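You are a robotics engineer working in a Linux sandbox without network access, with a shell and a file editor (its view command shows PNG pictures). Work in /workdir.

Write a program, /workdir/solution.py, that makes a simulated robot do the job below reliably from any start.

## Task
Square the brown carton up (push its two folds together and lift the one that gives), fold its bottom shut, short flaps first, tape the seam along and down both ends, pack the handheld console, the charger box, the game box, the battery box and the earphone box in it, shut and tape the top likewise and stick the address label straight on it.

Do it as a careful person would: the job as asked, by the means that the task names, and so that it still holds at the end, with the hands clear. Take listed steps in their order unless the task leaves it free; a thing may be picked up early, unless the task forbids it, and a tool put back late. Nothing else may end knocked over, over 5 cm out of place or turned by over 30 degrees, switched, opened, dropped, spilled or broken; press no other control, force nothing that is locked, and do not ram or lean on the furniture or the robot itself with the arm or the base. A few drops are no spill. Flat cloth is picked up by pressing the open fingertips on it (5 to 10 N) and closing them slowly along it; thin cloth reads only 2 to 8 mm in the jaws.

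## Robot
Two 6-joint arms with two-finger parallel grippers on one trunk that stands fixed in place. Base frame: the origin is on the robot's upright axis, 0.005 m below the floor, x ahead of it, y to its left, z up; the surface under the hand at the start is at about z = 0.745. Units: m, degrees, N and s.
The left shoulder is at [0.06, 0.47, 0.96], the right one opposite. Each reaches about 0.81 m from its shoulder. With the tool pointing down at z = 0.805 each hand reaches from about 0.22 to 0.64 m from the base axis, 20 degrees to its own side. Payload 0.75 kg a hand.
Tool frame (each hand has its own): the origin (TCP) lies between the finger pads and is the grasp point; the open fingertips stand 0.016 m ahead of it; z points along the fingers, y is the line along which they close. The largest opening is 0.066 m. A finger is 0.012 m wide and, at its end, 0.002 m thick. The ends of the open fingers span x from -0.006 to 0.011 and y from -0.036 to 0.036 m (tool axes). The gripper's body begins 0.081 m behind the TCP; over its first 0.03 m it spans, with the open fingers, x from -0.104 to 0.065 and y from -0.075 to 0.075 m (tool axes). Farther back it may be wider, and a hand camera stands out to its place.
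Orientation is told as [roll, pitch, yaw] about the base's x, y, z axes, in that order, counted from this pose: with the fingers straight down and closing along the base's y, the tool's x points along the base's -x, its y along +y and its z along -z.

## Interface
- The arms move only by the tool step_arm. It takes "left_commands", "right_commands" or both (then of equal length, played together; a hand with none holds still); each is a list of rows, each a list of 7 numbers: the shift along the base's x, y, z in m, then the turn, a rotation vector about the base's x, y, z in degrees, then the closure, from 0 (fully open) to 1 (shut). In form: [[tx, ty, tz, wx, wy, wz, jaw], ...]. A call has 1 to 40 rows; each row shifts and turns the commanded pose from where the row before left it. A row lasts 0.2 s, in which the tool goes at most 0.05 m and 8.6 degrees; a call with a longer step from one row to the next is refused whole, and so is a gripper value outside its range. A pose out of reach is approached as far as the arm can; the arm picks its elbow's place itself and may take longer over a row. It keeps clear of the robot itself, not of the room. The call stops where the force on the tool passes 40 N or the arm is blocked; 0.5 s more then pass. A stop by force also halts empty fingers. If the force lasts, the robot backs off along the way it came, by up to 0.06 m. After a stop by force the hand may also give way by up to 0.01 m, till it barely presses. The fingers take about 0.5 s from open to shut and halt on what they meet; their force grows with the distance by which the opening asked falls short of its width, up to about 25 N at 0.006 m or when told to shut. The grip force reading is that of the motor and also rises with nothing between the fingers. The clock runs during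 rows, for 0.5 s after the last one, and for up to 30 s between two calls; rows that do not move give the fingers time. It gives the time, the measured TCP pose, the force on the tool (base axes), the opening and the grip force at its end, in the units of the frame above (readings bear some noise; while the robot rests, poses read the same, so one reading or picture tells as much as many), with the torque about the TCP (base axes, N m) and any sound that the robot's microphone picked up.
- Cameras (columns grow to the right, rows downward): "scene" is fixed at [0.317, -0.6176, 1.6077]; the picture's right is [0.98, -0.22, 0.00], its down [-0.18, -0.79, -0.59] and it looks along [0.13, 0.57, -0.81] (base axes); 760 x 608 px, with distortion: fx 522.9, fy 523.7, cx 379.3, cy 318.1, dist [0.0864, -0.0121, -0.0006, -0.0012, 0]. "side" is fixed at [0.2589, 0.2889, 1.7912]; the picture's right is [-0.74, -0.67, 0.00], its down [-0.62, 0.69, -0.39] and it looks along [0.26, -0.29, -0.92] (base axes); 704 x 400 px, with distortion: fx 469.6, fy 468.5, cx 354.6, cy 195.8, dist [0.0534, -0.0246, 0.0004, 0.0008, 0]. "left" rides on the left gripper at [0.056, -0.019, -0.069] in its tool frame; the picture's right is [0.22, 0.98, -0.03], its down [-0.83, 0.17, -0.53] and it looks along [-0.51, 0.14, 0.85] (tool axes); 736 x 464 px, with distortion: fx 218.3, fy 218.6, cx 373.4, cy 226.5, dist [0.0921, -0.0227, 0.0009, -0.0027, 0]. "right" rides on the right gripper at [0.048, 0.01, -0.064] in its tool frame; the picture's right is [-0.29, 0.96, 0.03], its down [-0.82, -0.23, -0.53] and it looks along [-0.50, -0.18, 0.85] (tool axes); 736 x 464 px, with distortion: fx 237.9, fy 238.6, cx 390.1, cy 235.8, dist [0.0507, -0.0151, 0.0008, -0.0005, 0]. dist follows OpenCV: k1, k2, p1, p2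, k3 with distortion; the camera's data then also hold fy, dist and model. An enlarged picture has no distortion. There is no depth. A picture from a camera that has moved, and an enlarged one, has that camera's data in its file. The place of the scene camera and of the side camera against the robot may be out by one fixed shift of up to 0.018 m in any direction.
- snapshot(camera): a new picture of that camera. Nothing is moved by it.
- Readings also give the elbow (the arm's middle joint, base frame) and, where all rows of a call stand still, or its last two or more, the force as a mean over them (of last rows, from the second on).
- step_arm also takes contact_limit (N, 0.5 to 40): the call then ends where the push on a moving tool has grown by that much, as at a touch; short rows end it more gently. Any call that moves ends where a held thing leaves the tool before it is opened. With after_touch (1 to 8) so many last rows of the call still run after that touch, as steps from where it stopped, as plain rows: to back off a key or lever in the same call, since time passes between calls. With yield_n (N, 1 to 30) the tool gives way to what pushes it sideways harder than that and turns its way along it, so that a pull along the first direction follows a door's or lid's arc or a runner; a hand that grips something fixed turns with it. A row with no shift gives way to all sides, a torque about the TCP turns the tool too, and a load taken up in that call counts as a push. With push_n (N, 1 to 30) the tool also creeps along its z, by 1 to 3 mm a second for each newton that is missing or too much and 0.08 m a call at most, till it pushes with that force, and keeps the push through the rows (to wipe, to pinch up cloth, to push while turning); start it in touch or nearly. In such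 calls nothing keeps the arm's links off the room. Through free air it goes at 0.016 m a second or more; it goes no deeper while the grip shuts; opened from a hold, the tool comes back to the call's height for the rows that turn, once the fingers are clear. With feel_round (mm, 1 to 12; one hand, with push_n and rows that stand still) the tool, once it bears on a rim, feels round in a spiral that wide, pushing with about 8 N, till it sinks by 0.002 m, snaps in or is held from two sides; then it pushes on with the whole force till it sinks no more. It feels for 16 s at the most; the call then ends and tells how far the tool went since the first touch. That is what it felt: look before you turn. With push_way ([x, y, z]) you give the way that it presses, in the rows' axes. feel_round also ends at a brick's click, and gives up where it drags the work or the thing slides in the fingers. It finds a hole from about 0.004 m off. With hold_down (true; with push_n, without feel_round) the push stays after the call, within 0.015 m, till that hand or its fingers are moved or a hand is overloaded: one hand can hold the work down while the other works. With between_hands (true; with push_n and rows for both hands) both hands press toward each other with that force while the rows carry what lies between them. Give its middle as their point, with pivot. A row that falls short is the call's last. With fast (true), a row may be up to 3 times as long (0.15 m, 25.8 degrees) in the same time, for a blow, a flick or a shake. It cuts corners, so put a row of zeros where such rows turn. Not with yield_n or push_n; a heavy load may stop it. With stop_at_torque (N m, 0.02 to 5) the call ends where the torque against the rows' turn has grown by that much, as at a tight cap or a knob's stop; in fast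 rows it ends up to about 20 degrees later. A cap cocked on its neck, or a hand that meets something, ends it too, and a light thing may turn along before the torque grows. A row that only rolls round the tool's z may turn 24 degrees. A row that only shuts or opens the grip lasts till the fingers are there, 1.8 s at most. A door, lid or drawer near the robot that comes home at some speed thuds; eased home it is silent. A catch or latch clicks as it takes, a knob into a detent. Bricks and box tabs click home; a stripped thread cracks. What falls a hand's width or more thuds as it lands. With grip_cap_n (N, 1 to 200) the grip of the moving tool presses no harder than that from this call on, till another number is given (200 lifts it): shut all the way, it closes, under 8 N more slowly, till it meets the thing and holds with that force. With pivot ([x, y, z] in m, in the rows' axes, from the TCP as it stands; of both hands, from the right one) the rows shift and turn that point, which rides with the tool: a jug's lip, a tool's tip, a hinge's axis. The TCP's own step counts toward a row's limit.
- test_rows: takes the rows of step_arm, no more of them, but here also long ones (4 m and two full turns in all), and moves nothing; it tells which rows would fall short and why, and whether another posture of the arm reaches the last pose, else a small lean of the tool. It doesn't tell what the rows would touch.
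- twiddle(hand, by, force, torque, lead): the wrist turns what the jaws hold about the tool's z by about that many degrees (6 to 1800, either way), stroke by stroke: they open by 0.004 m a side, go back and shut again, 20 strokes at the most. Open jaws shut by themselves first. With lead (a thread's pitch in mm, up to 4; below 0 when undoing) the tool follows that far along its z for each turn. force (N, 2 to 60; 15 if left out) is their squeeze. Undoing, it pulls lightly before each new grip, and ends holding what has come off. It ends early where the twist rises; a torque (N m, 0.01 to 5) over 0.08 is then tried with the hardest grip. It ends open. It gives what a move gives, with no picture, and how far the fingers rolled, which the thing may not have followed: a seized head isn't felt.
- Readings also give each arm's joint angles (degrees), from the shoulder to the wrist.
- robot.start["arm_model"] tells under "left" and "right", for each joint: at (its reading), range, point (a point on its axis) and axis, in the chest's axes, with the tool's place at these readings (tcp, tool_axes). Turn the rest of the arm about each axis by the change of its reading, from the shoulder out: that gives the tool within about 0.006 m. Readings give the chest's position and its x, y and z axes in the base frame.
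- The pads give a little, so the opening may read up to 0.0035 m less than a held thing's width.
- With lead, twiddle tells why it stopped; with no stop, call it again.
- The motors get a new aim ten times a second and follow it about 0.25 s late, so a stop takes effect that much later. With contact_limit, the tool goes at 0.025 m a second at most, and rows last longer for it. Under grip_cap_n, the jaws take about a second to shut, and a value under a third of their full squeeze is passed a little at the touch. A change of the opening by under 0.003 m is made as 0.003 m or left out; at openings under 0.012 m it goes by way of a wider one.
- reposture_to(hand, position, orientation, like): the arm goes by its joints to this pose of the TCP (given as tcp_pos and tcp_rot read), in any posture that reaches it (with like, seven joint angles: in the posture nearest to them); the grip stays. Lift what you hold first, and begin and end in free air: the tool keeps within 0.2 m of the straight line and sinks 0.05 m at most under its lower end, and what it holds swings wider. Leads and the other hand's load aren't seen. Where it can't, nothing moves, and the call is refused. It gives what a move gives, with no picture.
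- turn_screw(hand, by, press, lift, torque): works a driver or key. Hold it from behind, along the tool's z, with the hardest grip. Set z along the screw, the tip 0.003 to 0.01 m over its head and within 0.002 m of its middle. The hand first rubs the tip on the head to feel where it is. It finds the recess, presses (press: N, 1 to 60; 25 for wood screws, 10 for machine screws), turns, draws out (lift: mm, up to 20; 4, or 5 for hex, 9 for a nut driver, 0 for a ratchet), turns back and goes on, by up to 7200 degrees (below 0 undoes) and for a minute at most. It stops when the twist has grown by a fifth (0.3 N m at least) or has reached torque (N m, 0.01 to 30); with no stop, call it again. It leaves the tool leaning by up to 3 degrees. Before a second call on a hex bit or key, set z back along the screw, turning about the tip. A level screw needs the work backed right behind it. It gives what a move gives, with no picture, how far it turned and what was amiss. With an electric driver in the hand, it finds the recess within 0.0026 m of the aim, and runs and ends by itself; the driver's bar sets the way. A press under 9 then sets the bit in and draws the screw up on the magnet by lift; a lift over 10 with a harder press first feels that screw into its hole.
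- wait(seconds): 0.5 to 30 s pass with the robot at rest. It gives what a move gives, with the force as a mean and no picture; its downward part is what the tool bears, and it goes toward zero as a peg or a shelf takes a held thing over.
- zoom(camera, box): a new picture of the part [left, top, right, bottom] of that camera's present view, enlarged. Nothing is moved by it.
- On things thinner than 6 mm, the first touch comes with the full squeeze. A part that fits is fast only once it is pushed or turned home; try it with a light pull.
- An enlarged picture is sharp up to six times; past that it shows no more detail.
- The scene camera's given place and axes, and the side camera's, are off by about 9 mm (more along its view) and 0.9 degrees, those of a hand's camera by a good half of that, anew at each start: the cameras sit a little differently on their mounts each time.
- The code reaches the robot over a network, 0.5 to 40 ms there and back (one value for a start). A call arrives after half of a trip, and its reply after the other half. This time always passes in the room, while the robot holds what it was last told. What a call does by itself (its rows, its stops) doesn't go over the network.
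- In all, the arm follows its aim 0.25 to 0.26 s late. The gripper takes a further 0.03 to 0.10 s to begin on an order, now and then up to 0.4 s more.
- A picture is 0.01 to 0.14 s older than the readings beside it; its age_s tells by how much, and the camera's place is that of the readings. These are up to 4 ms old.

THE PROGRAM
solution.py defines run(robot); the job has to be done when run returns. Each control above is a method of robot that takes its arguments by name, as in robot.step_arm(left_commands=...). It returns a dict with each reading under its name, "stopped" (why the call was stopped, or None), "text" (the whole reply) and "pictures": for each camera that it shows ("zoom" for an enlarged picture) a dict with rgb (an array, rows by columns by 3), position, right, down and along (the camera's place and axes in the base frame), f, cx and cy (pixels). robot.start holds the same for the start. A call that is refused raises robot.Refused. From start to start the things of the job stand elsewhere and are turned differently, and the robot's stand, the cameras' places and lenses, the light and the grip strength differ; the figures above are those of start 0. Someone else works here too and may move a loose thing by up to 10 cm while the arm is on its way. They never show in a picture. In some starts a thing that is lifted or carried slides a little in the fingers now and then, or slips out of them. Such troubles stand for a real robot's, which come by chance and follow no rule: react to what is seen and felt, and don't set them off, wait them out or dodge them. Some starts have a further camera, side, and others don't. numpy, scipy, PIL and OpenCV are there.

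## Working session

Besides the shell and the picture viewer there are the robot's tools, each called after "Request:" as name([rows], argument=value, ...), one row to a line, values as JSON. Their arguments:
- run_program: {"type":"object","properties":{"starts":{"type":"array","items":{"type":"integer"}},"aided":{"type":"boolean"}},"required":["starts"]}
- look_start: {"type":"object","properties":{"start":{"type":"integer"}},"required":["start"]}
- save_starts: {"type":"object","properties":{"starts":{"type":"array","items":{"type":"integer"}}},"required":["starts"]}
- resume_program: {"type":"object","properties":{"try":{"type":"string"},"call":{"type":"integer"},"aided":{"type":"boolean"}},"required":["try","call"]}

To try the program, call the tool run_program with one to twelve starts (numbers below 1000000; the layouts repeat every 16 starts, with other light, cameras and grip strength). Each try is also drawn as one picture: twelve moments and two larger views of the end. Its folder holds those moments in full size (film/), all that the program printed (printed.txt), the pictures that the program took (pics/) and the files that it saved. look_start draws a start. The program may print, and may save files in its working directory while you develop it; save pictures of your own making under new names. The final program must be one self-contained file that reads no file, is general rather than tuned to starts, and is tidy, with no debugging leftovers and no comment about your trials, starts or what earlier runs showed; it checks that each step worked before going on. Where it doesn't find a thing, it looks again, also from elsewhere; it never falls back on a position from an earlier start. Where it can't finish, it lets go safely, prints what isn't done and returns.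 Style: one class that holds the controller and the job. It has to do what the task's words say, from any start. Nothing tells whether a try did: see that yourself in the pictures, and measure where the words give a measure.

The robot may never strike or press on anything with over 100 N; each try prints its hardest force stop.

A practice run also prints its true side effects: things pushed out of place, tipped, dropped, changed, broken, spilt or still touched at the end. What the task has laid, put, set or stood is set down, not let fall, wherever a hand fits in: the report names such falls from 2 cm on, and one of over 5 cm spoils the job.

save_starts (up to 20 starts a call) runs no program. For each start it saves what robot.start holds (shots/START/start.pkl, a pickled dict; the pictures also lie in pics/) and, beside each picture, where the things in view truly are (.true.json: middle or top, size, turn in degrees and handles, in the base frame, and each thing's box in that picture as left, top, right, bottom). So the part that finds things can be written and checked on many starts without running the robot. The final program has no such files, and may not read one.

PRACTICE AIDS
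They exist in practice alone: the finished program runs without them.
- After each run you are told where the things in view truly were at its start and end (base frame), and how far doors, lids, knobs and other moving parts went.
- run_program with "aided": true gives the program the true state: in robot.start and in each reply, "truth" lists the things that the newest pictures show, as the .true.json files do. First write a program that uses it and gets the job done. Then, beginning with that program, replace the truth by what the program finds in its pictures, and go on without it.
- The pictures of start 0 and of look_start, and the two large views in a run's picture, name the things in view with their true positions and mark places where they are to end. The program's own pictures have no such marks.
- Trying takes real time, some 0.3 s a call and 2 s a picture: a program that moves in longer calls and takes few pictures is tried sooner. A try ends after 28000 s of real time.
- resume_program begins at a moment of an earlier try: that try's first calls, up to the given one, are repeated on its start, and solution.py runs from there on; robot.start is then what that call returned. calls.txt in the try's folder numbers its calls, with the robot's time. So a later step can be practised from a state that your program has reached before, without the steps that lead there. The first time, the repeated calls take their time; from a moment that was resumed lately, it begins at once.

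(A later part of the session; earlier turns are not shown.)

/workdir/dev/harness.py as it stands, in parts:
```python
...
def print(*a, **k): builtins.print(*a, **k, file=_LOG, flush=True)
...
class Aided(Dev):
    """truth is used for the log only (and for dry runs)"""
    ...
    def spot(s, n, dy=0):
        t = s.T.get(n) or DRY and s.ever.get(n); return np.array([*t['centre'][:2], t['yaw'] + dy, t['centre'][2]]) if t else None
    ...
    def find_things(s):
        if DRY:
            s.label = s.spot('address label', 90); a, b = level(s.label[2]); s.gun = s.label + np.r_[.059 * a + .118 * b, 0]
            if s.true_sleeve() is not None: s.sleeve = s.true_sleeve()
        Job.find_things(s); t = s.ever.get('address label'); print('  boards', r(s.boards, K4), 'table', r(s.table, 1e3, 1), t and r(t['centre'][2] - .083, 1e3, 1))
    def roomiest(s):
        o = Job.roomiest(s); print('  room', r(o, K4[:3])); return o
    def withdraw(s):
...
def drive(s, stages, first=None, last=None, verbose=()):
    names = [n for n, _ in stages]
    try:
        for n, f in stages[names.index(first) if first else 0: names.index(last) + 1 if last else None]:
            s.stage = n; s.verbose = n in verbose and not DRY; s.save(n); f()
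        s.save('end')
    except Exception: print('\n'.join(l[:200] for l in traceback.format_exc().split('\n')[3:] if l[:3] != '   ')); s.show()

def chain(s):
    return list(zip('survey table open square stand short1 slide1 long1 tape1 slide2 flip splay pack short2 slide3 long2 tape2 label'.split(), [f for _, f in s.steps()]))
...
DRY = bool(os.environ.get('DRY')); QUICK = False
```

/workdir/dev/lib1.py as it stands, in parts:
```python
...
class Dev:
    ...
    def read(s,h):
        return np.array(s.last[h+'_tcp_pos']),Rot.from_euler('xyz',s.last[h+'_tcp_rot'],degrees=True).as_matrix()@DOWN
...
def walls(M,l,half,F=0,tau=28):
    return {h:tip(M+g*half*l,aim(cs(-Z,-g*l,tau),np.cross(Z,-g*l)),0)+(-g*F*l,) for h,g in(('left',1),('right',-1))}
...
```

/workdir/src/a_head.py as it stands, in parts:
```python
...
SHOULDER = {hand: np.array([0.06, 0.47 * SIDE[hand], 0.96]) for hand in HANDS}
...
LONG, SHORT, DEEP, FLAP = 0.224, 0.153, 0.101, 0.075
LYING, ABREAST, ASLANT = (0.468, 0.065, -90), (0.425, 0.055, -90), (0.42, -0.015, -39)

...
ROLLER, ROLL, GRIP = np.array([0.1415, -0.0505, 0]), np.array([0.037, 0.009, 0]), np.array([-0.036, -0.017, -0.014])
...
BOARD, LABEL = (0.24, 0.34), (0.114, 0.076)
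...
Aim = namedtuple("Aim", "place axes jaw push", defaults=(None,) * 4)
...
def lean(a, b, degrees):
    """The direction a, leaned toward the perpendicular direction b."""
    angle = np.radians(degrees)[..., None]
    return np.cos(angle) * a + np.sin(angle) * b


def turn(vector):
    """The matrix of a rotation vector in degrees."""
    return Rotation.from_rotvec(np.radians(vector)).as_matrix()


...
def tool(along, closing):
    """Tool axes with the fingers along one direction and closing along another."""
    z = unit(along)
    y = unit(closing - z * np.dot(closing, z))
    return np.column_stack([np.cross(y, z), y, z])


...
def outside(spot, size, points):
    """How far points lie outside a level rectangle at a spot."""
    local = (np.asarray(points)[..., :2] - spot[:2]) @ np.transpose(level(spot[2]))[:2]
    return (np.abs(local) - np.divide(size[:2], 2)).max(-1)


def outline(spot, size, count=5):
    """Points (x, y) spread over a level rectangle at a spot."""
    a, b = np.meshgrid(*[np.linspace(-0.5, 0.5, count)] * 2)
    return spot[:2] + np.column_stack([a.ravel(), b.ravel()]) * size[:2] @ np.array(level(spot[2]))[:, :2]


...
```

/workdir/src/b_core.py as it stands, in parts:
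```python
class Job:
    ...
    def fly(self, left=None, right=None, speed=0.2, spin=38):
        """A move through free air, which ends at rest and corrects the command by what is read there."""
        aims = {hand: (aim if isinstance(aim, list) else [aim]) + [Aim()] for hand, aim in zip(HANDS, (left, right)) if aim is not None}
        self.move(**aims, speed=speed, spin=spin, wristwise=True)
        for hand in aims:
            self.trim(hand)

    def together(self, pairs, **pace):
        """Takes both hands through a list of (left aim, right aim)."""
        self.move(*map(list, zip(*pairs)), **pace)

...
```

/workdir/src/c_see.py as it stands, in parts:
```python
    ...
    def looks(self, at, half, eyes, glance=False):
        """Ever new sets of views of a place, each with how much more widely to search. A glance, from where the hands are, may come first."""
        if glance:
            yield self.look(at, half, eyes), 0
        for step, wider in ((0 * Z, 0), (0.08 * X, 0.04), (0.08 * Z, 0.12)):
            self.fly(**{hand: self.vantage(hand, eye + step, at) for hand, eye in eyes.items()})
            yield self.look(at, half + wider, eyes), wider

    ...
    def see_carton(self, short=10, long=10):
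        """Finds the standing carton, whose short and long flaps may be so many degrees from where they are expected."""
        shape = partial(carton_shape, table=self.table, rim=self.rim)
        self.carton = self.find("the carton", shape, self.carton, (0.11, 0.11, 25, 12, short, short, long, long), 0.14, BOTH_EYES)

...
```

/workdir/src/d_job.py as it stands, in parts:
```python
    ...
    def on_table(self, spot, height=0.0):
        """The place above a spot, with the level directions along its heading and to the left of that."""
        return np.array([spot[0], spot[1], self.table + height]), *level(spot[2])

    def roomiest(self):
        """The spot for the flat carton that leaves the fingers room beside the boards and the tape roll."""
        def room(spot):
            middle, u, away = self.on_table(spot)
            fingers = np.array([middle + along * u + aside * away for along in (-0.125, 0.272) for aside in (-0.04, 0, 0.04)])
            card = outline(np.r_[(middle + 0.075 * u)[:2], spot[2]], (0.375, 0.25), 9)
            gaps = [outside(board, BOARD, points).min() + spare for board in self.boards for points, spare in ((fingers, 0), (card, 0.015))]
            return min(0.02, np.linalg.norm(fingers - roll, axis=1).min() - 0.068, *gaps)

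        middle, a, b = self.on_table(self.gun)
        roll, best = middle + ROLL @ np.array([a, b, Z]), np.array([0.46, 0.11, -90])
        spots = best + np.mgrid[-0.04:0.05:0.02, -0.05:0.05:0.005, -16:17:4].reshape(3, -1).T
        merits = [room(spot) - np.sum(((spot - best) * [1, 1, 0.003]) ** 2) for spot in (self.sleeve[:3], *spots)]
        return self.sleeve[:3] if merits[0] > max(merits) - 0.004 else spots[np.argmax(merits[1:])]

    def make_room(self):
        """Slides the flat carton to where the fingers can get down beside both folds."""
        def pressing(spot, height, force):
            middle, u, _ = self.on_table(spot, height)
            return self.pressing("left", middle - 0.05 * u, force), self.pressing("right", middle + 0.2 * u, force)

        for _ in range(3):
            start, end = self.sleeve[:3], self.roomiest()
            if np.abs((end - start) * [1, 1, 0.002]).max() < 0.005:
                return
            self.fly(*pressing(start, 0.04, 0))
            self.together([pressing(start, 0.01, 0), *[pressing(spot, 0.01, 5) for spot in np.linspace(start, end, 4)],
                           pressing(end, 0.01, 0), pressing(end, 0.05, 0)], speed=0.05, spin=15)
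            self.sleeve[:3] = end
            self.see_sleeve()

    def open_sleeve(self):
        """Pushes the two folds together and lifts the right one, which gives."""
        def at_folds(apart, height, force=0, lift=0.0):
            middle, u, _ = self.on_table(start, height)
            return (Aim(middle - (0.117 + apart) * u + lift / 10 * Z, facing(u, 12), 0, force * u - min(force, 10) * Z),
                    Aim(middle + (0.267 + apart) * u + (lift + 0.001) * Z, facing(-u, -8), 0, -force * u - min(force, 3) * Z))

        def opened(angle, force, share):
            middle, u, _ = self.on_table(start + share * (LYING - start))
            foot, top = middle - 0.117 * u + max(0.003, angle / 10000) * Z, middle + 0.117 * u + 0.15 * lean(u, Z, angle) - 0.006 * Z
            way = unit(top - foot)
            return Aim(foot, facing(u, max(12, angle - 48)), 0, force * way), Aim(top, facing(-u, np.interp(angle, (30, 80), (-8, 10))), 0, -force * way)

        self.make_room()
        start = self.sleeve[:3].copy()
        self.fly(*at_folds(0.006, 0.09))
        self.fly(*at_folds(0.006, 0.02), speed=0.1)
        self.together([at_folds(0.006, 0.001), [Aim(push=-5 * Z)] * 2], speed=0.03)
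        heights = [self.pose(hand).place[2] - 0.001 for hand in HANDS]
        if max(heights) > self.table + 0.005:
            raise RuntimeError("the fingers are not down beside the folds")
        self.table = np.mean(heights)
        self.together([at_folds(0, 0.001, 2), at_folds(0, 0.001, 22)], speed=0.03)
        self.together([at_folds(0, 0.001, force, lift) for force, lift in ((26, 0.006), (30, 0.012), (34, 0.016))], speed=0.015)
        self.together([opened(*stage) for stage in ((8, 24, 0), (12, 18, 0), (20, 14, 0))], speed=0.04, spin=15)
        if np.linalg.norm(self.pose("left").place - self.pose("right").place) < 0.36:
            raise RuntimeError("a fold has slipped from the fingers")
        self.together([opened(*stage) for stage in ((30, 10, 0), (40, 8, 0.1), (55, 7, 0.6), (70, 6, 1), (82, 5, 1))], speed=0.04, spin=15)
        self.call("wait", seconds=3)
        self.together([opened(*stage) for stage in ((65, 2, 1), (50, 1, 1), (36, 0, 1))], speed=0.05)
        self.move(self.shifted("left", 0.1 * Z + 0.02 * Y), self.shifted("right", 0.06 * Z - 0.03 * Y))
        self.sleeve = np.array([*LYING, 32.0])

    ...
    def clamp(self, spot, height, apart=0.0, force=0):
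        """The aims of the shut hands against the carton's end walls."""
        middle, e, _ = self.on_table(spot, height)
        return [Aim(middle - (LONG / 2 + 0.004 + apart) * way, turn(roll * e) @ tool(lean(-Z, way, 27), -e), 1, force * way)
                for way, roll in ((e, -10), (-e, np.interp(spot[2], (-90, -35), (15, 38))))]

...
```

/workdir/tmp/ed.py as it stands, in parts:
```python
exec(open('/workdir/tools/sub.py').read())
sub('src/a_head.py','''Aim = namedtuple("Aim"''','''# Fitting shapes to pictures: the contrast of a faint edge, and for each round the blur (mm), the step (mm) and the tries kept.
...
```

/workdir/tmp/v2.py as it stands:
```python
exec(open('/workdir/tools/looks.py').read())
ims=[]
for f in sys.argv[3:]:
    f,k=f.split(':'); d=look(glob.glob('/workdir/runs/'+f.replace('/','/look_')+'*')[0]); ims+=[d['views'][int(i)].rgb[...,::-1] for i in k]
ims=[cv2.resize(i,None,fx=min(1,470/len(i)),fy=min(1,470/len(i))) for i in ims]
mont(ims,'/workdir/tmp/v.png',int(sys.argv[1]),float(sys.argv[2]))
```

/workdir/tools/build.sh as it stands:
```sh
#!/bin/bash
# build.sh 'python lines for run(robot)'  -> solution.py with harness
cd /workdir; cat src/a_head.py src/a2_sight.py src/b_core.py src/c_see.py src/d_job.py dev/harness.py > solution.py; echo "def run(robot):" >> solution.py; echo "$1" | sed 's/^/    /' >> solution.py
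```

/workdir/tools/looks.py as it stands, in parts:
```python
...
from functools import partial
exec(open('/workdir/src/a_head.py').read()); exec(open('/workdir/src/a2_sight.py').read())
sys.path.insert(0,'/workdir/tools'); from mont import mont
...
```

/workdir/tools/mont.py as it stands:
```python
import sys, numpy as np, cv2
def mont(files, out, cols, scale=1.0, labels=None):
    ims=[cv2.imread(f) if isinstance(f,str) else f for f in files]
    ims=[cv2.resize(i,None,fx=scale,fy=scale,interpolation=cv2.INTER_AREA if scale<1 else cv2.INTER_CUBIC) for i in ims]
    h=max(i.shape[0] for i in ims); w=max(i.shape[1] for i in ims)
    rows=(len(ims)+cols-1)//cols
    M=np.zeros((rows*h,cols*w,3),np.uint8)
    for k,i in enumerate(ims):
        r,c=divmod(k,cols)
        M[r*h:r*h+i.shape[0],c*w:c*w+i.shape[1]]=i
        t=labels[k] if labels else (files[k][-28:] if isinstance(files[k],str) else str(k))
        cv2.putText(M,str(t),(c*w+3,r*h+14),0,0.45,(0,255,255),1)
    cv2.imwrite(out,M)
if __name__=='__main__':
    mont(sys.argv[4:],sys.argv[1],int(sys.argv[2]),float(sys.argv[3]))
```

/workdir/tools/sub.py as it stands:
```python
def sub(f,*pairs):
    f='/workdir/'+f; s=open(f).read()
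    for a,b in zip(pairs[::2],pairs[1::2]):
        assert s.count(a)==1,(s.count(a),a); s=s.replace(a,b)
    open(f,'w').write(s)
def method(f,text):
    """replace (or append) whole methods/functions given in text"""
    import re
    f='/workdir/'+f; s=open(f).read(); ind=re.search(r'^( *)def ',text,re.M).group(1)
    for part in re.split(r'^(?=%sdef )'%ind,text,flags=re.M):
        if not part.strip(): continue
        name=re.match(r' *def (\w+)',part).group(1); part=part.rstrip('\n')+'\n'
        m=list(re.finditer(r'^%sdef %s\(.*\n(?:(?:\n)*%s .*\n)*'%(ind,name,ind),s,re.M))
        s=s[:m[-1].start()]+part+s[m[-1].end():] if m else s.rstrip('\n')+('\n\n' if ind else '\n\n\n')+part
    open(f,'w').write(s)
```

```bash
cd /workdir && python3 - <<'E'
exec(open('tools/sub.py').read())
method('src/d_job.py','''
    def roomiest(self):
        """The spot for the flat carton that leaves the fingers room beside the boards and the tape roll."""
        def room(spot):
            middle, u, away = self.on_table(spot)
            fingers = np.array([middle + along * u + aside * away for along in (-0.125, 0.273) for aside in (-0.038, 0, 0.038)])
            card = outline(np.r_[(middle + 0.075 * u)[:2], spot[2]], (0.375, 0.25), 9)
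            gaps = [outside(board, BOARD, points).min() + spare for board in self.boards for points, spare in ((fingers, 0), (card, 0.012))]
            return min(0.024, np.linalg.norm(fingers - roll, axis=1).min() - 0.068, 0.61 - np.linalg.norm(fingers[4] - SHOULDER["right"]), *gaps)

        middle, a, b = self.on_table(self.gun)
        roll, best = middle + ROLL @ np.array([a, b, Z]), np.array([0.46, 0.11, -90])
        spots = best + np.mgrid[-0.08:0.03:0.02, -0.05:0.05:0.004, -20:21:4].reshape(3, -1).T
        merits = [room(spot) - np.sum(((spot - best) * [0.8, 0.8, 0.002]) ** 2) for spot in (self.sleeve[:3], *spots)]
        return self.sleeve[:3] if merits[0] > max(merits) - 0.005 else spots[np.argmax(merits[1:])]

    def slide_to(self, spot):
        """Slides and turns the carton between both hands."""
        start, height = self.carton[:3], self.rim - 0.04
        self.fly(*map(list, zip(self.clamp(start, height + 0.13, 0.025), self.clamp(start, height, 0.018))))
        self.together([self.clamp(start, height), *[self.clamp(at, height, 0, 10) for at in np.linspace(start, spot, 8)],
                       self.clamp(spot, height), self.clamp(spot, height, 0.02)], speed=0.06, spin=25)
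        self.carton[:3] = spot
        self.fly(*self.clamp(spot, height + 0.13, 0.025))

    def turn_over(self):
        """Lifts the carton between both hands and rolls it onto its side, and from there onto its bottom."""
        def rolled(roll, height, apart=0.0, force=0):
            middle, e, across = self.on_table(self.carton, height)
            return [Aim(middle + aside * across - (LONG / 2 + 0.003 + apart) * way, turn(roll * e) @ tool(lean(-Z, way, 54), -e), 1, force * way) for way in (e, -e)]

        aside = 0.02
        self.fly(*rolled(57, 0.22, 0.04))
        for before, after in ((0.09, 0.098), (0.098, 0.089)):
            self.fly(*rolled(57, before, 0.02))
            self.together([rolled(57, before), rolled(57, before, 0, 12), rolled(57, before + 0.02, 0, 12)], speed=0.05)
            self.together([rolled(roll, 0.16, 0, 12) for roll in range(42, -34, -15)], spin=25)
            self.together([rolled(-33, after, 0, 12), rolled(-33, after), rolled(-33, after, 0.02)], speed=0.05)
        self.together([rolled(-33, 0.21, 0.04)])
        self.carton[3:], self.rim = 0, 0.104
        self.see_carton()
'''.replace('aside = 0.02','aside = -0.02'))
sub('src/d_job.py','share * (LYING - start)','share * (end - start)','''        start = self.sleeve[:3].copy()
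''','''        start, end = self.sleeve[:3].copy(), np.array([0.465, np.clip(self.sleeve[1] - 0.03, 0.04, 0.08), -90])
''','np.array([*LYING, 32.0])','np.r_[end, 32]','if max(heights) > self.table + 0.005:','if max(heights) > min(self.table + 0.005, min(heights) + 0.0035):')
sub('src/a_head.py','LYING, ABREAST, ASLANT = (0.468, 0.065, -90), ','ABREAST, ASLANT = ')
E
cat > tmp/q3.py <<'E'
exec(open('/workdir/tools/looks.py').read())
e=-Y; across=X
# carton frame: grasp offset from centre line (across), height; roll by -90 about e
R=turn(-90*e); print('up ->',R@Z,'across ->',R@across)
E
python3 tmp/q3.py
```

```text
up -> [1. 0. 0.] across -> [ 0.  0. -1.]
```

```bash
cd /workdir && python3 - <<'E'
exec(open('tools/sub.py').read())
method('src/d_job.py','''
    def turn_over(self):
        """Lifts the carton between both hands and rolls it onto its side, and from there onto its bottom."""
        def rolled(spot, roll, height, apart=0.0, force=0):
            middle, e, _ = self.on_table(spot, height)
            return [Aim(middle - (LONG / 2 + 0.003 + apart) * way, turn(roll * e) @ tool(lean(-Z, way, 54), -e), 1, force * way) for way in (e, -e)]

        spots = [self.carton[:3] - 0.02 * X, np.array(ABREAST), ABREAST + 0.02 * X]
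        self.fly(*rolled(spots[0], 57, 0.22, 0.04))
        for start, end, before, after in zip(spots, spots[1:], (0.09, 0.098), (0.098, 0.089)):
            self.fly(*rolled(start, 57, before, 0.02))
            self.together([rolled(start, 57, before), rolled(start, 57, before, 0, 12), rolled(start, 57, before + 0.02, 0, 12)], speed=0.05)
            self.together([rolled(end, roll, 0.16, 0, 12) for roll in range(42, -34, -15)], spin=25)
            self.together([rolled(end, -33, after, 0, 12), rolled(end, -33, after), rolled(end, -33, after, 0.02)], speed=0.05)
        self.fly(*rolled(spots[2], -33, 0.21, 0.04))
        self.carton, self.rim = np.r_[ABREAST, np.zeros(5)], 0.104
        self.see_carton()
''')
E
tools/build.sh "s=Aided(robot); drive(s,chain(s),None,None,('open','slide1','slide2','slide3','flip','tape1','tape2'))"; python3 tools/dry2.py 12 2>&1 | cut -c1-300 | grep -E "^(open|squ|stand|slide|flip|!!|\[|  )"
```

```text
open lz=46@11 rq3=22@11 rlim=1@11
square 16f:lfingC9@91% lz=0@16 gap=48@18
stand lq3=43@26 lq5=14@26 lz=-10@23
slide1 40:lbodyC0@37% 41f:rbodyC9@7% 
slide2 
flip 93f:rbodyG0@24% rz=49@93
slide3 169:lbodyC0@67% lq5=14@169
```

```bash
cd /workdir && python3 - <<'E'
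exec(open('tools/sub.py').read())
sub('src/d_job.py','''            self.fly(*rolled(start, 57, before, 0.02))
''','''            self.fly(*map(list, zip(rolled(start, 20, 0.15, 0.03), rolled(start, 57, before + 0.02, 0.025), rolled(start, 57, before, 0.02))))
''','rolled(end, -33, after, 0.02)], speed','rolled(end, -33, after, 0.012), rolled(end, -25, after + 0.03, 0.025)], speed','rolled(spots[0], 57, 0.22, 0.04)','rolled(spots[0], 20, 0.22, 0.04)',
'0.61 - np.linalg.norm(fingers[4]','0.595 - np.linalg.norm(fingers[4]','self.fly(*at_folds(0.006, 0.09))','self.fly(*at_folds(0.006, 0.08))')
sub('dev/harness.py',"Job.find_things(s); t =","Job.find_things(s)\n        if DRY: s.boards = [s.label + np.r_[.065 * a + .058 * b, 0] - [0, 0, 90, 0]] + [s.spot(n) for n in s.ever if n == 'black job board']\n        t =")
E
tools/build.sh "s=Aided(robot); drive(s,chain(s),None,None,('open','slide1','slide2','slide3','flip','tape1','tape2'))"; python3 tools/dry2.py 12 2>&1 | cut -c1-300 | grep -E "^(open|flip|!!|\[|  )"; grep room tmp/log.txt
```

```text
open lz=46@14 rq3=51@14
flip 
  room [400, 156, -110]
  room [400, 156, -110]
```

Request:
run_program(starts=[3,5,12], aided=true)

```text
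start 3: the program ran to its end; ended at 276 s after 168 calls; force stops 0; side effects: none; picture: runs/075_start3/film.png
truly, at the start (base frame, m): brown carton middle [0.487, 0.044, 0.751], turned -101.0 degrees; handheld console middle [0.553, 0.242, 0.767], turned 154.0 degrees; brown carton inside top [0.444, 0.053, 0.827], turned -101.0 degrees; charger box middle [0.659, 0.319, 0.773], turned -67.0 degrees; game box middle [0.548, 0.349, 0.766], turned -35.0 degrees; battery box middle [0.68, 0.433, 0.767], turned 139.0 degrees; earphone box middle [0.575, 0.471, 0.769], turned -85.0 degrees; address label middle [0.291, -0.361, 0.832], turned -104.0 degrees; brown carton back bottom flap middle [0.371, -0.086, 0.76], turned to 0.0 degrees (shut 90.0, open 0.0); black job board middle [0.594, 0.367, 0.753], turned -24.0 degrees; brown carton right bottom flap middle [0.368, -0.121, 0.753], turned to -0.0 degrees (shut 90.0, open 0.0); brown carton back wall middle [0.458, -0.103, 0.76], turned to 178.0 degrees (shut 90.0, open 0.0); brown carton front bottom flap middle [0.4, 0.061, 0.751], turned to 0.0 degrees (shut 90.0, open 0.0); brown carton left bottom flap middle [0.411, 0.095, 0.757], turned to 0.0 degrees (shut 90.0, open 0.0); red tape gun middle [0.376, -0.261, 0.786], turned -14.0 degrees; brown carton left wall middle [0.494, 0.078, 0.757], turned to 2.0 degrees (shut 90.0, open 0.0)
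truly, at the end (base frame, m): brown carton middle [0.31, -0.058, 0.875], turned -48.0 degrees; handheld console middle [0.554, 0.246, 0.767], turned 156.0 degrees; brown carton inside top [0.367, -0.006, 0.92], turned -48.0 degrees; charger box middle [0.659, 0.32, 0.773], turned -67.0 degrees; game box middle [0.548, 0.35, 0.766], turned -35.0 degrees; battery box middle [0.681, 0.434, 0.767], turned 139.0 degrees; earphone box middle [0.575, 0.472, 0.769], turned -85.0 degrees; address label middle [0.291, -0.361, 0.832], turned -104.0 degrees; brown carton front bottom flap middle [0.31, -0.058, 0.964], turned to -1.4 degrees (shut 90.0, open 0.0); brown carton right bottom flap middle [0.42, -0.063, 0.926], turned to 84.3 degrees (shut 90.0, open 0.0); brown carton left bottom flap middle [0.319, 0.045, 0.926], turned to 84.3 degrees (shut 90.0, open 0.0); brown carton back bottom flap middle [0.429, 0.04, 0.964], turned to -0.9 degrees (shut 90.0, open 0.0); brown carton right wall middle [0.444, -0.092, 0.875], turned to 87.4 degrees (shut 90.0, open 0.0); brown carton left wall middle [0.295, 0.074, 0.875], turned to 87.4 degrees (shut 90.0, open 0.0); brown carton back wall middle [0.429, 0.04, 0.875], turned to 92.6 degrees (shut 90.0, open 0.0); red tape gun middle [0.376, -0.261, 0.786], turned -14.0 degrees
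truly, parts that move: brown carton back bottom flap turns from 90 (shut) to 0 (open) degrees: 0 at the start, -2.2 to 0 on the way, -0.9 at the end; brown carton right bottom flap turns from 90 (shut) to 0 (open) degrees: -0 at the start, -0 to 140.9 on the way, 84.3 at the end; brown carton back wall turns from 90 (shut) to 0 (open) degrees: 178 at the start, 45 to 178 on the way, 92.6 at the end; brown carton front bottom flap turns from 90 (shut) to 0 (open) degrees: 0 at the start, -1.5 to 0.6 on the way, -1.4 at the end; brown carton left bottom flap turns from 90 (shut) to 0 (open) degrees: 0 at the start, 0 to 141.7 on the way, 84.3 at the end; brown carton left wall turns from 90 (shut) to 0 (open) degrees: 2 at the start, 2 to 89.2 on the way, 87.4 at the end; brown carton back top flap turns from 90 (shut) to 0 (open) degrees: 0 at the start, -3.7 to 0 on the way, -1.3 at the end; brown carton left top flap turns from 90 (shut) to 0 (open) degrees: 0 at the start, 0 to 0.9 on the way, 0.9 at the end

start 5: the program ran to its end; ended at 279 s after 168 calls; force stops 0; side effects: none; picture: runs/075_start5/film.png
truly, at the start (base frame, m): brown carton middle [0.47, 0.054, 0.746], turned -92.0 degrees; handheld console middle [0.485, 0.475, 0.762], turned 163.0 degrees; brown carton inside top [0.425, 0.055, 0.823], turned -92.0 degrees; charger box middle [0.451, 0.376, 0.769], turned 103.0 degrees; game box middle [0.564, 0.378, 0.761], turned 110.0 degrees; battery box middle [0.482, 0.258, 0.762], turned -174.0 degrees; earphone box middle [0.587, 0.277, 0.765], turned -155.0 degrees; address label middle [0.418, -0.393, 0.828], turned -88.0 degrees; brown carton back bottom flap middle [0.377, -0.093, 0.755], turned to 0.0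 degrees (shut 90.0, open 0.0); brown carton right bottom flap middle [0.379, -0.128, 0.749], turned to -0.0 degrees (shut 90.0, open 0.0); brown carton front bottom flap middle [0.381, 0.057, 0.746], turned to 0.0 degrees (shut 90.0, open 0.0); brown carton back wall middle [0.465, -0.096, 0.755], turned to 178.0 degrees (shut 90.0, open 0.0); brown carton left bottom flap middle [0.386, 0.092, 0.753], turned to 0.0 degrees (shut 90.0, open 0.0); brown carton right wall middle [0.464, -0.131, 0.749], turned to 2.0 degrees (shut 90.0, open 0.0); brown carton left wall middle [0.471, 0.089, 0.753], turned to 2.0 degrees (shut 90.0, open 0.0); brown carton back top flap middle [0.554, -0.099, 0.755], turned to 0.0 degrees (shut 90.0, open 0.0)
truly, at the end (base frame, m): brown carton middle [0.368, -0.078, 0.871], turned -44.0 degrees; handheld console middle [0.494, 0.469, 0.762], turned 169.0 degrees; brown carton inside top [0.422, -0.024, 0.916], turned -44.0 degrees; charger box middle [0.472, 0.366, 0.769], turned 109.0 degrees; game box middle [0.584, 0.381, 0.761], turned 117.0 degrees; battery box middle [0.516, 0.252, 0.762], turned -167.0 degrees; earphone box middle [0.618, 0.283, 0.765], turned -148.0 degrees; address label middle [0.418, -0.393, 0.828], turned -88.0 degrees; brown carton front bottom flap middle [0.367, -0.079, 0.96], turned to -1.5 degrees (shut 90.0, open 0.0); brown carton right bottom flap middle [0.471, -0.074, 0.922], turned to 83.6 degrees (shut 90.0, open 0.0); brown carton left bottom flap middle [0.368, 0.031, 0.921], turned to 84.7 degrees (shut 90.0, open 0.0); brown carton left wall middle [0.339, 0.057, 0.871], turned to 92.1 degrees (shut 90.0, open 0.0); brown carton right wall middle [0.5, -0.099, 0.871], turned to 92.1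 degrees (shut 90.0, open 0.0); brown carton back bottom flap middle [0.472, 0.036, 0.96], turned to -1.2 degrees (shut 90.0, open 0.0); brown carton front top flap middle [0.368, -0.079, 0.782], turned to -0.4 degrees (shut 90.0, open 0.0); brown carton back wall middle [0.471, 0.035, 0.871], turned to 87.9 degrees (shut 90.0, open 0.0)
truly, parts that move: brown carton back bottom flap turns from 90 (shut) to 0 (open) degrees: 0 at the start, -1.8 to 0.6 on the way, -1.2 at the end; brown carton right bottom flap turns from 90 (shut) to 0 (open) degrees: -0 at the start, -0 to 140.6 on the way, 83.6 at the end; brown carton front bottom flap turns from 90 (shut) to 0 (open) degrees: 0 at the start, -1.5 to 1.3 on the way, -1.5 at the end; brown carton back wall turns from 90 (shut) to 0 (open) degrees: 178 at the start, 45 to 178 on the way, 87.9 at the end; brown carton left bottom flap turns from 90 (shut) to 0 (open) degrees: 0 at the start, 0 to 141.9 on the way, 84.7 at the end; brown carton right wall turns from 90 (shut) to 0 (open) degrees: 2 at the start, 2 to 135 on the way, 92.1 at the end; brown carton left wall turns from 90 (shut) to 0 (open) degrees: 2 at the start, 2 to 92.1 on the way, 92.1 at the end; brown carton back top flap turns from 90 (shut) to 0 (open) degrees: 0 at the start, 0 to 0 on the way, 0 at the end

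start 12: the program ran to its end; ended at 285 s after 168 calls; force stops 0; side effects: none; picture: runs/075_start12/film.png
truly, at the start (base frame, m): brown carton middle [0.41, 0.162, 0.746], turned -71.0 degrees; handheld console middle [0.452, 0.543, 0.762], turned -89.0 degrees; brown carton inside top [0.368, 0.148, 0.822], turned -71.0 degrees; charger box middle [0.362, 0.587, 0.768], turned -131.0 degrees; game box middle [0.354, 0.485, 0.76], turned 161.0 degrees; battery box middle [0.258, 0.606, 0.761], turned -165.0 degrees; earphone box middle [0.245, 0.484, 0.764], turned 23.0 degrees; address label middle [0.408, -0.341, 0.827], turned -72.0 degrees; brown carton back bottom flap middle [0.376, -0.008, 0.755], turned to 0.0 degrees (shut 90.0, open 0.0); brown carton right bottom flap middle [0.391, -0.04, 0.748], turned to -0.0 degrees (shut 90.0, open 0.0); brown carton back wall middle [0.46, 0.021, 0.755], turned to 178.0 degrees (shut 90.0, open 0.0); brown carton front bottom flap middle [0.326, 0.133, 0.746], turned to 0.0 degrees (shut 90.0, open 0.0); brown carton right wall middle [0.471, -0.012, 0.748], turned to 2.0 degrees (shut 90.0, open 0.0); brown carton left bottom flap middle [0.318, 0.168, 0.752], turned to 0.0 degrees (shut 90.0, open 0.0); brown carton left wall middle [0.399, 0.196, 0.752], turned to 2.0 degrees (shut 90.0, open 0.0); brown carton back top flap middle [0.543, 0.05, 0.755], turned to 0.0 degrees (shut 90.0, open 0.0)
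truly, at the end (base frame, m): brown carton middle [0.307, -0.058, 0.87], turned -55.0 degrees; handheld console middle [0.452, 0.543, 0.762], turned -89.0 degrees; brown carton inside top [0.37, -0.013, 0.915], turned -55.0 degrees; charger box middle [0.362, 0.587, 0.768], turned -131.0 degrees; game box middle [0.354, 0.485, 0.76], turned 161.0 degrees; battery box middle [0.258, 0.606, 0.761], turned -165.0 degrees; earphone box middle [0.245, 0.484, 0.764], turned 23.0 degrees; address label middle [0.408, -0.341, 0.827], turned -72.0 degrees; brown carton front bottom flap middle [0.306, -0.058, 0.959], turned to -1.4 degrees (shut 90.0, open 0.0); brown carton right bottom flap middle [0.416, -0.075, 0.921], turned to 84.3 degrees (shut 90.0, open 0.0); brown carton left bottom flap middle [0.328, 0.043, 0.921], turned to 84.0 degrees (shut 90.0, open 0.0); brown carton right wall middle [0.436, -0.107, 0.87], turned to 87.4 degrees (shut 90.0, open 0.0); brown carton back bottom flap middle [0.436, 0.026, 0.959], turned to -0.7 degrees (shut 90.0, open 0.0); brown carton left wall middle [0.307, 0.075, 0.87], turned to 87.4 degrees (shut 90.0, open 0.0); brown carton back wall middle [0.436, 0.026, 0.87], turned to 92.6 degrees (shut 90.0, open 0.0); brown carton right top flap middle [0.436, -0.107, 0.785], turned to 1.3 degrees (shut 90.0, open 0.0)
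truly, parts that move: brown carton back bottom flap turns from 90 (shut) to 0 (open) degrees: 0 at the start, -2.4 to 1.2 on the way, -0.7 at the end; brown carton right bottom flap turns from 90 (shut) to 0 (open) degrees: -0 at the start, -0 to 140.6 on the way, 84.3 at the end; brown carton back wall turns from 90 (shut) to 0 (open) degrees: 178 at the start, 45 to 178 on the way, 92.6 at the end; brown carton front bottom flap turns from 90 (shut) to 0 (open) degrees: 0 at the start, -1.4 to 0 on the way, -1.4 at the end; brown carton right wall turns from 90 (shut) to 0 (open) degrees: 2 at the start, 2 to 135 on the way, 87.4 at the end; brown carton left bottom flap turns from 90 (shut) to 0 (open) degrees: 0 at the start, 0 to 141.1 on the way, 84 at the end; brown carton left wall turns from 90 (shut) to 0 (open) degrees: 2 at the start, 2 to 89.7 on the way, 87.4 at the end; brown carton back top flap turns from 90 (shut) to 0 (open) degrees: 0 at the start, 0 to 0 on the way, 0 at the end
```

```bash
cd /workdir; cat > tools/brief.sh <<'E'
#!/bin/bash
# brief.sh N [tail lines] : mishaps, stage list and the log's end for the N newest runs
cd /workdir; for R in $(ls -d runs/* | sort | tail -$1); do echo "#### $R $(grep '^==' $R/log.txt | awk '{printf "%s:%s ",$2,$4}')"; grep -E "MISHAP|!!|heard|NOTE" $R/log.txt | sed 's/  */ /g' | cut -c1-${3:-170} | head -${4:-12}; echo ...; grep -Ev '^   [0-9]+ [lr] |File|MISHAP|!!|heard|^$' $R/log.txt | tail -${2:-3} | sed 's/  */ /g; s/, /,/g' | cut -c1-${3:-170}; done
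E
chmod +x tools/brief.sh; tools/brief.sh 3 8
```

```text
#### runs/075_start12 survey:0 table:49 open:72 square:101 stand:112 short1:124 slide1:136 
...
== short1 call 124 t 183 cpu 25
 carton [441,60,-90,-2,84,82,1,0] err [2,3,0,-1,-1,-2,2,0] [0.31] #12
== slide1 call 136 t 218 cpu 26
 carton [421,-8,-43,-1,84,81,-2,1] err [2,3,0,2,-1,-3,-1,2] [0.34] #13
 carton [377,-9,-56,-1,85,83,0,-1] err [3,4,0,1,0,-2,1,1] [0.34] #14
 carton [374,-11,-54,-1,84,80,-1,-1] err [3,4,0,1,0,-4,0,0] [0.34] #15
 carton [374,-12,-54,-2,84,82,0,-1] err [3,4,0,1,0,-2,1,0] [0.34] #16
RuntimeError: the carton does not slide into place
#### runs/075_start3 survey:0 table:49 open:72 square:101 stand:112 short1:124 slide1:136 
...
== short1 call 124 t 175 cpu 24
 carton [436,59,-89,-1,84,84,-2,2] err [8,1,0,1,-1,-1,-1,4] [0.3] #12
== slide1 call 136 t 211 cpu 25
 carton [381,-7,-48,-3,83,85,-1,-2] err [10,2,0,0,-1,1,0,-1] [0.33] #13
 carton [382,-4,-49,-2,84,85,-2,1] err [10,1,-1,0,0,1,-1,3] [0.34] #14
 carton [381,-7,-50,-2,83,85,-2,2] err [9,2,0,1,-2,1,-1,4] [0.35] #15
 carton [379,-7,-48,-3,83,85,-2,-1] err [9,2,0,0,-1,1,-1,0] [0.32] #16
RuntimeError: the carton does not slide into place
#### runs/075_start5 survey:0 table:49 open:72 square:101 stand:112 short1:124 slide1:136 
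...
== short1 call 124 t 178 cpu 24
 carton [442,59,-90,-3,84,82,-3,2] err [1,-1,-1,-1,-1,-2,-1,2] [0.33] #12
== slide1 call 136 t 213 cpu 24
 carton [381,10,-38,-2,82,84,-6,-2] err [0,-1,-1,1,-3,0,-5,0] [0.32] #13
 carton [381,-11,-51,-1,82,84,-2,0] err [0,-2,-1,1,-3,0,-1,-1] [0.33] #14
 carton [383,-9,-49,-1,81,81,-2,-1] err [-1,-2,-1,2,-3,-3,-1,1] [0.33] #15
 carton [419,-23,-45,3,79,82,-2,-2] err [-1,-2,-1,1,-5,-1,-1,0] [0.32] #16
RuntimeError: the carton does not slide into place
```

```bash
cd /workdir && grep -A9 "== slide1" runs/075_start12/log.txt | sed 's/  */ /g; s/, /,/g; s/[a-z]*[BTW]=[-0-9]* //g' | cut -c1-190; python3 tools/mont.py tmp/w.png 3 0.8 runs/075_start12/film/09* runs/075_start12/film/10* runs/075_start3/film/09* runs/075_start3/film/10* runs/075_start5/film/09* runs/075_start5/film/10*
```

```text
== slide1 call 136 t 218 cpu 26
 137 l [440,194,878] err [0,-1,1] F [1,0,0] w 0 q3 92 r [442,-74,879] err [0,0,3] F [-1,-1,-1] w 0 q3 93 C[362,59,870] -90/90
 138 l [315,70,877] err [0,-1,0] F [0,-1,-1] w 0 q3 112 r [525,-101,878] err [-1,-1,2] F [2,1,0] w 0 q3 72 C[364,-66,870] -43/90
 139 l [310,74,1006] err [0,0,-1] F [0,1,-1] w 0 q3 99 r [531,-106,1008] err [1,-2,2] F [0,1,0] w 0 q3 57 C[364,-66,870] -43/90
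 140 l [327,205,1066] err [-1,1,0] F [-1,0,-2] w 66 q3 93 r [330,-170,1053] err [-1,0,-2] F [0,0,-1] w 66 q3 84 C[364,-66,870] -43/90
 carton [421,-8,-43,-1,84,81,-2,1] err [2,3,0,2,-1,-3,-1,2] [0.34] #13
 145 l [324,82,877] err [0,-1,0] F [1,-1,-1] w 0 q3 113 r [518,-99,879] err [-1,1,3] F [-1,-1,-1] w 0 q3 76 C[364,-66,870] -43/90
 146 l [315,70,877] err [1,0,0] F [1,0,-1] w 0 q3 112 r [524,-100,877] err [-2,0,0] F [2,0,-1] w 0 q3 72 C[337,-65,871] -47/90
 147 l [310,75,1006] err [-1,1,0] F [-1,1,-2] w 0 q3 99 r [529,-105,1006] err [-1,-1,-1] F [3,2,0] w 0 q3 57 C[309,-54,870] -55/90
 148 l [327,204,1066] err [-1,0,1] F [-1,0,-2] w 66 q3 93 r [330,-171,1054] err [0,0,-1] F [1,1,-1] w 66 q3 84 C[309,-54,870] -55/90
```

View /workdir/tmp/w.png

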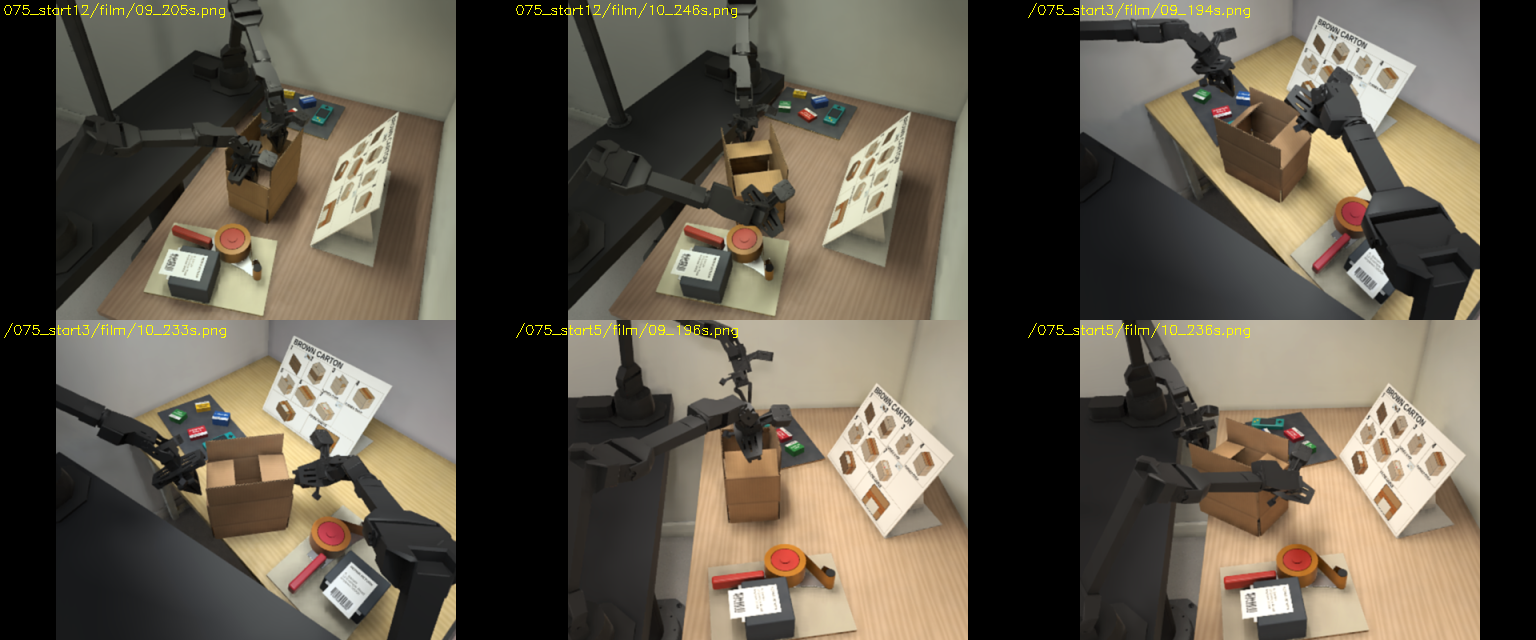

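```bash
cd /workdir && python3 - <<'E'
exec(open('tools/sub.py').read())
method('src/d_job.py','''
    def clamp(self, spot, height, apart=0.0, force=0):
        """The aims of the shut hands against the carton's end walls."""
        middle, e, _ = self.on_table(spot, height)
        return [Aim(middle - (LONG / 2 + 0.004 + apart) * way, turn(roll * e) @ tool(lean(-Z, way, tilt), -e), 1, force * way)
                for way, tilt, roll in ((e, 27, -10), (-e, 44, np.interp(spot[2], (-90, -35), (25, 45))))]
''')
E
tools/build.sh "s=Aided(robot); drive(s,chain(s),None,None)"; python3 tools/dry2.py 12 2>&1 | cut -c1-300 | grep -E "^(slide|!!|\[|  )"
cat > tools/res.sh <<'E'
#!/bin/bash
# res.sh RUN STAGE [LAST] : build for resuming; prints call number
cd /workdir; L=None; [ -n "$3" ] && L="'$3'"; tools/build.sh "s=Aided(robot,'$1/$2'); s.chunk=${CHUNK:-0}; ${PRE:-pass}; drive(s,chain(s),'$2',$L,[n for n,_ in chain(s)])"; grep "== $2 " runs/$1/log.txt
E
chmod +x tools/res.sh; tools/res.sh 075_start3 slide1
```

```text
slide1 43:lbodyC0@37% rq3=48@44 rq5=19@43
slide2 rq3=48@87 rq5=19@88
slide3 172:lbodyC0@65%,rbodyG0@78% lq5=14@172 rq5=21@172 rlim=9@172
== slide1 call 136 t 211 cpu 25
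```

Request:
resume_program(try="075_start3", call=136, aided=true)

```text
start 3: the program ran to its end; ended at 299 s after 53 calls; force stops 0; side effects: pk gun is still touched; picture: runs/076_start3/film.png
truly, at the start (base frame, m): brown carton middle [0.487, 0.044, 0.751], turned -101.0 degrees; handheld console middle [0.553, 0.242, 0.767], turned 154.0 degrees; brown carton inside top [0.444, 0.053, 0.827], turned -101.0 degrees; charger box middle [0.659, 0.319, 0.773], turned -67.0 degrees; game box middle [0.548, 0.349, 0.766], turned -35.0 degrees; battery box middle [0.68, 0.433, 0.767], turned 139.0 degrees; earphone box middle [0.575, 0.471, 0.769], turned -85.0 degrees; address label middle [0.291, -0.361, 0.832], turned -104.0 degrees; brown carton back bottom flap middle [0.371, -0.086, 0.76], turned to 0.0 degrees (shut 90.0, open 0.0); black job board middle [0.594, 0.367, 0.753], turned -24.0 degrees; brown carton right bottom flap middle [0.368, -0.121, 0.753], turned to -0.0 degrees (shut 90.0, open 0.0); brown carton back wall middle [0.458, -0.103, 0.76], turned to 178.0 degrees (shut 90.0, open 0.0); brown carton front bottom flap middle [0.4, 0.061, 0.751], turned to 0.0 degrees (shut 90.0, open 0.0); brown carton left bottom flap middle [0.411, 0.095, 0.757], turned to 0.0 degrees (shut 90.0, open 0.0); red tape gun middle [0.376, -0.261, 0.786], turned -14.0 degrees; brown carton left wall middle [0.494, 0.078, 0.757], turned to 2.0 degrees (shut 90.0, open 0.0)
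truly, at the end (base frame, m): brown carton middle [0.369, -0.077, 0.875], turned -36.0 degrees; handheld console middle [0.554, 0.246, 0.767], turned 156.0 degrees; brown carton inside top [0.414, -0.015, 0.92], turned -36.0 degrees; charger box middle [0.659, 0.32, 0.773], turned -67.0 degrees; game box middle [0.548, 0.35, 0.766], turned -35.0 degrees; battery box middle [0.681, 0.434, 0.767], turned 139.0 degrees; earphone box middle [0.575, 0.472, 0.769], turned -85.0 degrees; address label middle [0.291, -0.361, 0.832], turned -104.0 degrees; red tape gun middle [0.622, -0.144, 1.071], turned 79.0 degrees; brown carton back bottom flap middle [0.443, 0.022, 0.949], turned to 52.8 degrees (shut 90.0, open 0.0); brown carton front bottom flap middle [0.387, -0.052, 0.949], turned to 52.8 degrees (shut 90.0, open 0.0); brown carton left bottom flap middle [0.355, 0.028, 0.924], turned to 87.7 degrees (shut 90.0, open 0.0); brown carton right bottom flap middle [0.475, -0.058, 0.924], turned to 87.7 degrees (shut 90.0, open 0.0); brown carton back wall middle [0.461, 0.046, 0.875], turned to 90.8 degrees (shut 90.0, open 0.0); brown carton left wall middle [0.325, 0.051, 0.875], turned to 89.2 degrees (shut 90.0, open 0.0); brown carton right wall middle [0.505, -0.081, 0.875], turned to 89.2 degrees (shut 90.0, open 0.0)
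truly, parts that move: brown carton back bottom flap turns from 90 (shut) to 0 (open) degrees: 0 at the start, -2.2 to 90.3 on the way, 52.8 at the end; brown carton right bottom flap turns from 90 (shut) to 0 (open) degrees: -0 at the start, -0 to 140.9 on the way, 87.7 at the end; brown carton back wall turns from 90 (shut) to 0 (open) degrees: 178 at the start, 45 to 178 on the way, 90.8 at the end; brown carton front bottom flap turns from 90 (shut) to 0 (open) degrees: 0 at the start, -1.6 to 90.3 on the way, 52.8 at the end; brown carton left bottom flap turns from 90 (shut) to 0 (open) degrees: 0 at the start, 0 to 141.7 on the way, 87.7 at the end; brown carton left wall turns from 90 (shut) to 0 (open) degrees: 2 at the start, 2 to 135 on the way, 89.2 at the end; brown carton back top flap turns from 90 (shut) to 0 (open) degrees: 0 at the start, -3.7 to 0.4 on the way, -0.3 at the end; brown carton left top flap turns from 90 (shut) to 0 (open) degrees: 0 at the start, 0 to 1 on the way, 0.9 at the end
```

```bash
cd /workdir; tools/brief.sh 1 40
```

```text
#### runs/076_start3 slide1:136 long1:144 tape1:153 
...
== slide1 call 136 t 211 cpu 0
 carton [422,-14,-38,-2,83,85,-1,-2] err [9,3,0,0,-2,0,0,0] [0.37] #13
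== long1 call 144 t 227 cpu 1
 carton [424,-13,-37,-1,88,86,53,144] err [9,3,-1,0,0,-2,1,91] [0.35] #14
== tape1 call 153 t 249 cpu 2
 gun [384,-259,-14,784] err [8,2,0,-2] [0.51] #15
 gun [383,-259,-14,782] err [7,2,0,-4] [0.34] #16
 gun [422,-270,-14,784] err [7,1,0,-2] [0.5] #17
 gun [422,-270,-14,784] err [7,1,0,-2] [0.46] #18
RuntimeError: the tape gun has slipped
```

```bash
cd /workdir && tail -14 runs/076_start3/log.txt | grep -v File | sed 's/  */ /g; s/, /,/g; s/[a-z]*[BTW]=[-0-9]* //g' | cut -c1-190; python3 tmp/v2.py 4 0.6 076_start3/019:0123
```

```text
 gun [422,-270,-14,784] err [7,1,0,-2] [0.46] #18
 179 r [351,-273,832] err [1,-1,1] F [1,-1,-1] w 37 q3 126 C[369,-77,875] -36/90
 180 r [381,-276,771] err [-1,2,1] F [0,0,0] w 28 q3 129 C[369,-77,875] -36/90
 181 r [381,-277,771] err [-2,1,1] F [-1,-2,4] w 22 q3 129 C[369,-77,875] -36/90
 182 r [383,-276,790] err [0,2,0] F [2,2,-1] w 22 q3 129 roller [300,-195,-135] slip [-1,6,1] box [415,-15,-36,-1,88,86,53,53]
 183 r [382,-276,970] err [-1,2,1] F [1,0,0] w 22 q3 116 roller [288,-201,-11] slip [-5,25,2] box [415,-15,-36,-1,88,88,53,53]
 184 r [622,-143,1109] err [-2,3,3] F [2,1,2] w 22 q3 59 roller [164,75,35] slip [-5,25,2] box [415,-15,-36,-1,88,88,53,53]
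 185 l [467,34,1072] err [0,0,1] F [3,-2,1] w 66 q3 85 roller [164,75,35] slip [-5,25,2] box [415,-15,-36,-1,88,88,53,53]
RuntimeError: the tape gun has slipped

 189 l [467,34,1072] err [0,0,1] F [3,-2,1] w 66 q3 85 r [622,-143,1109] err [-2,3,3] F [2,0,2] w 22 q3 59 roller [164,75,35] slip [-5,25,2] box [415,-15,-36,-1,88,88,53,53]
```

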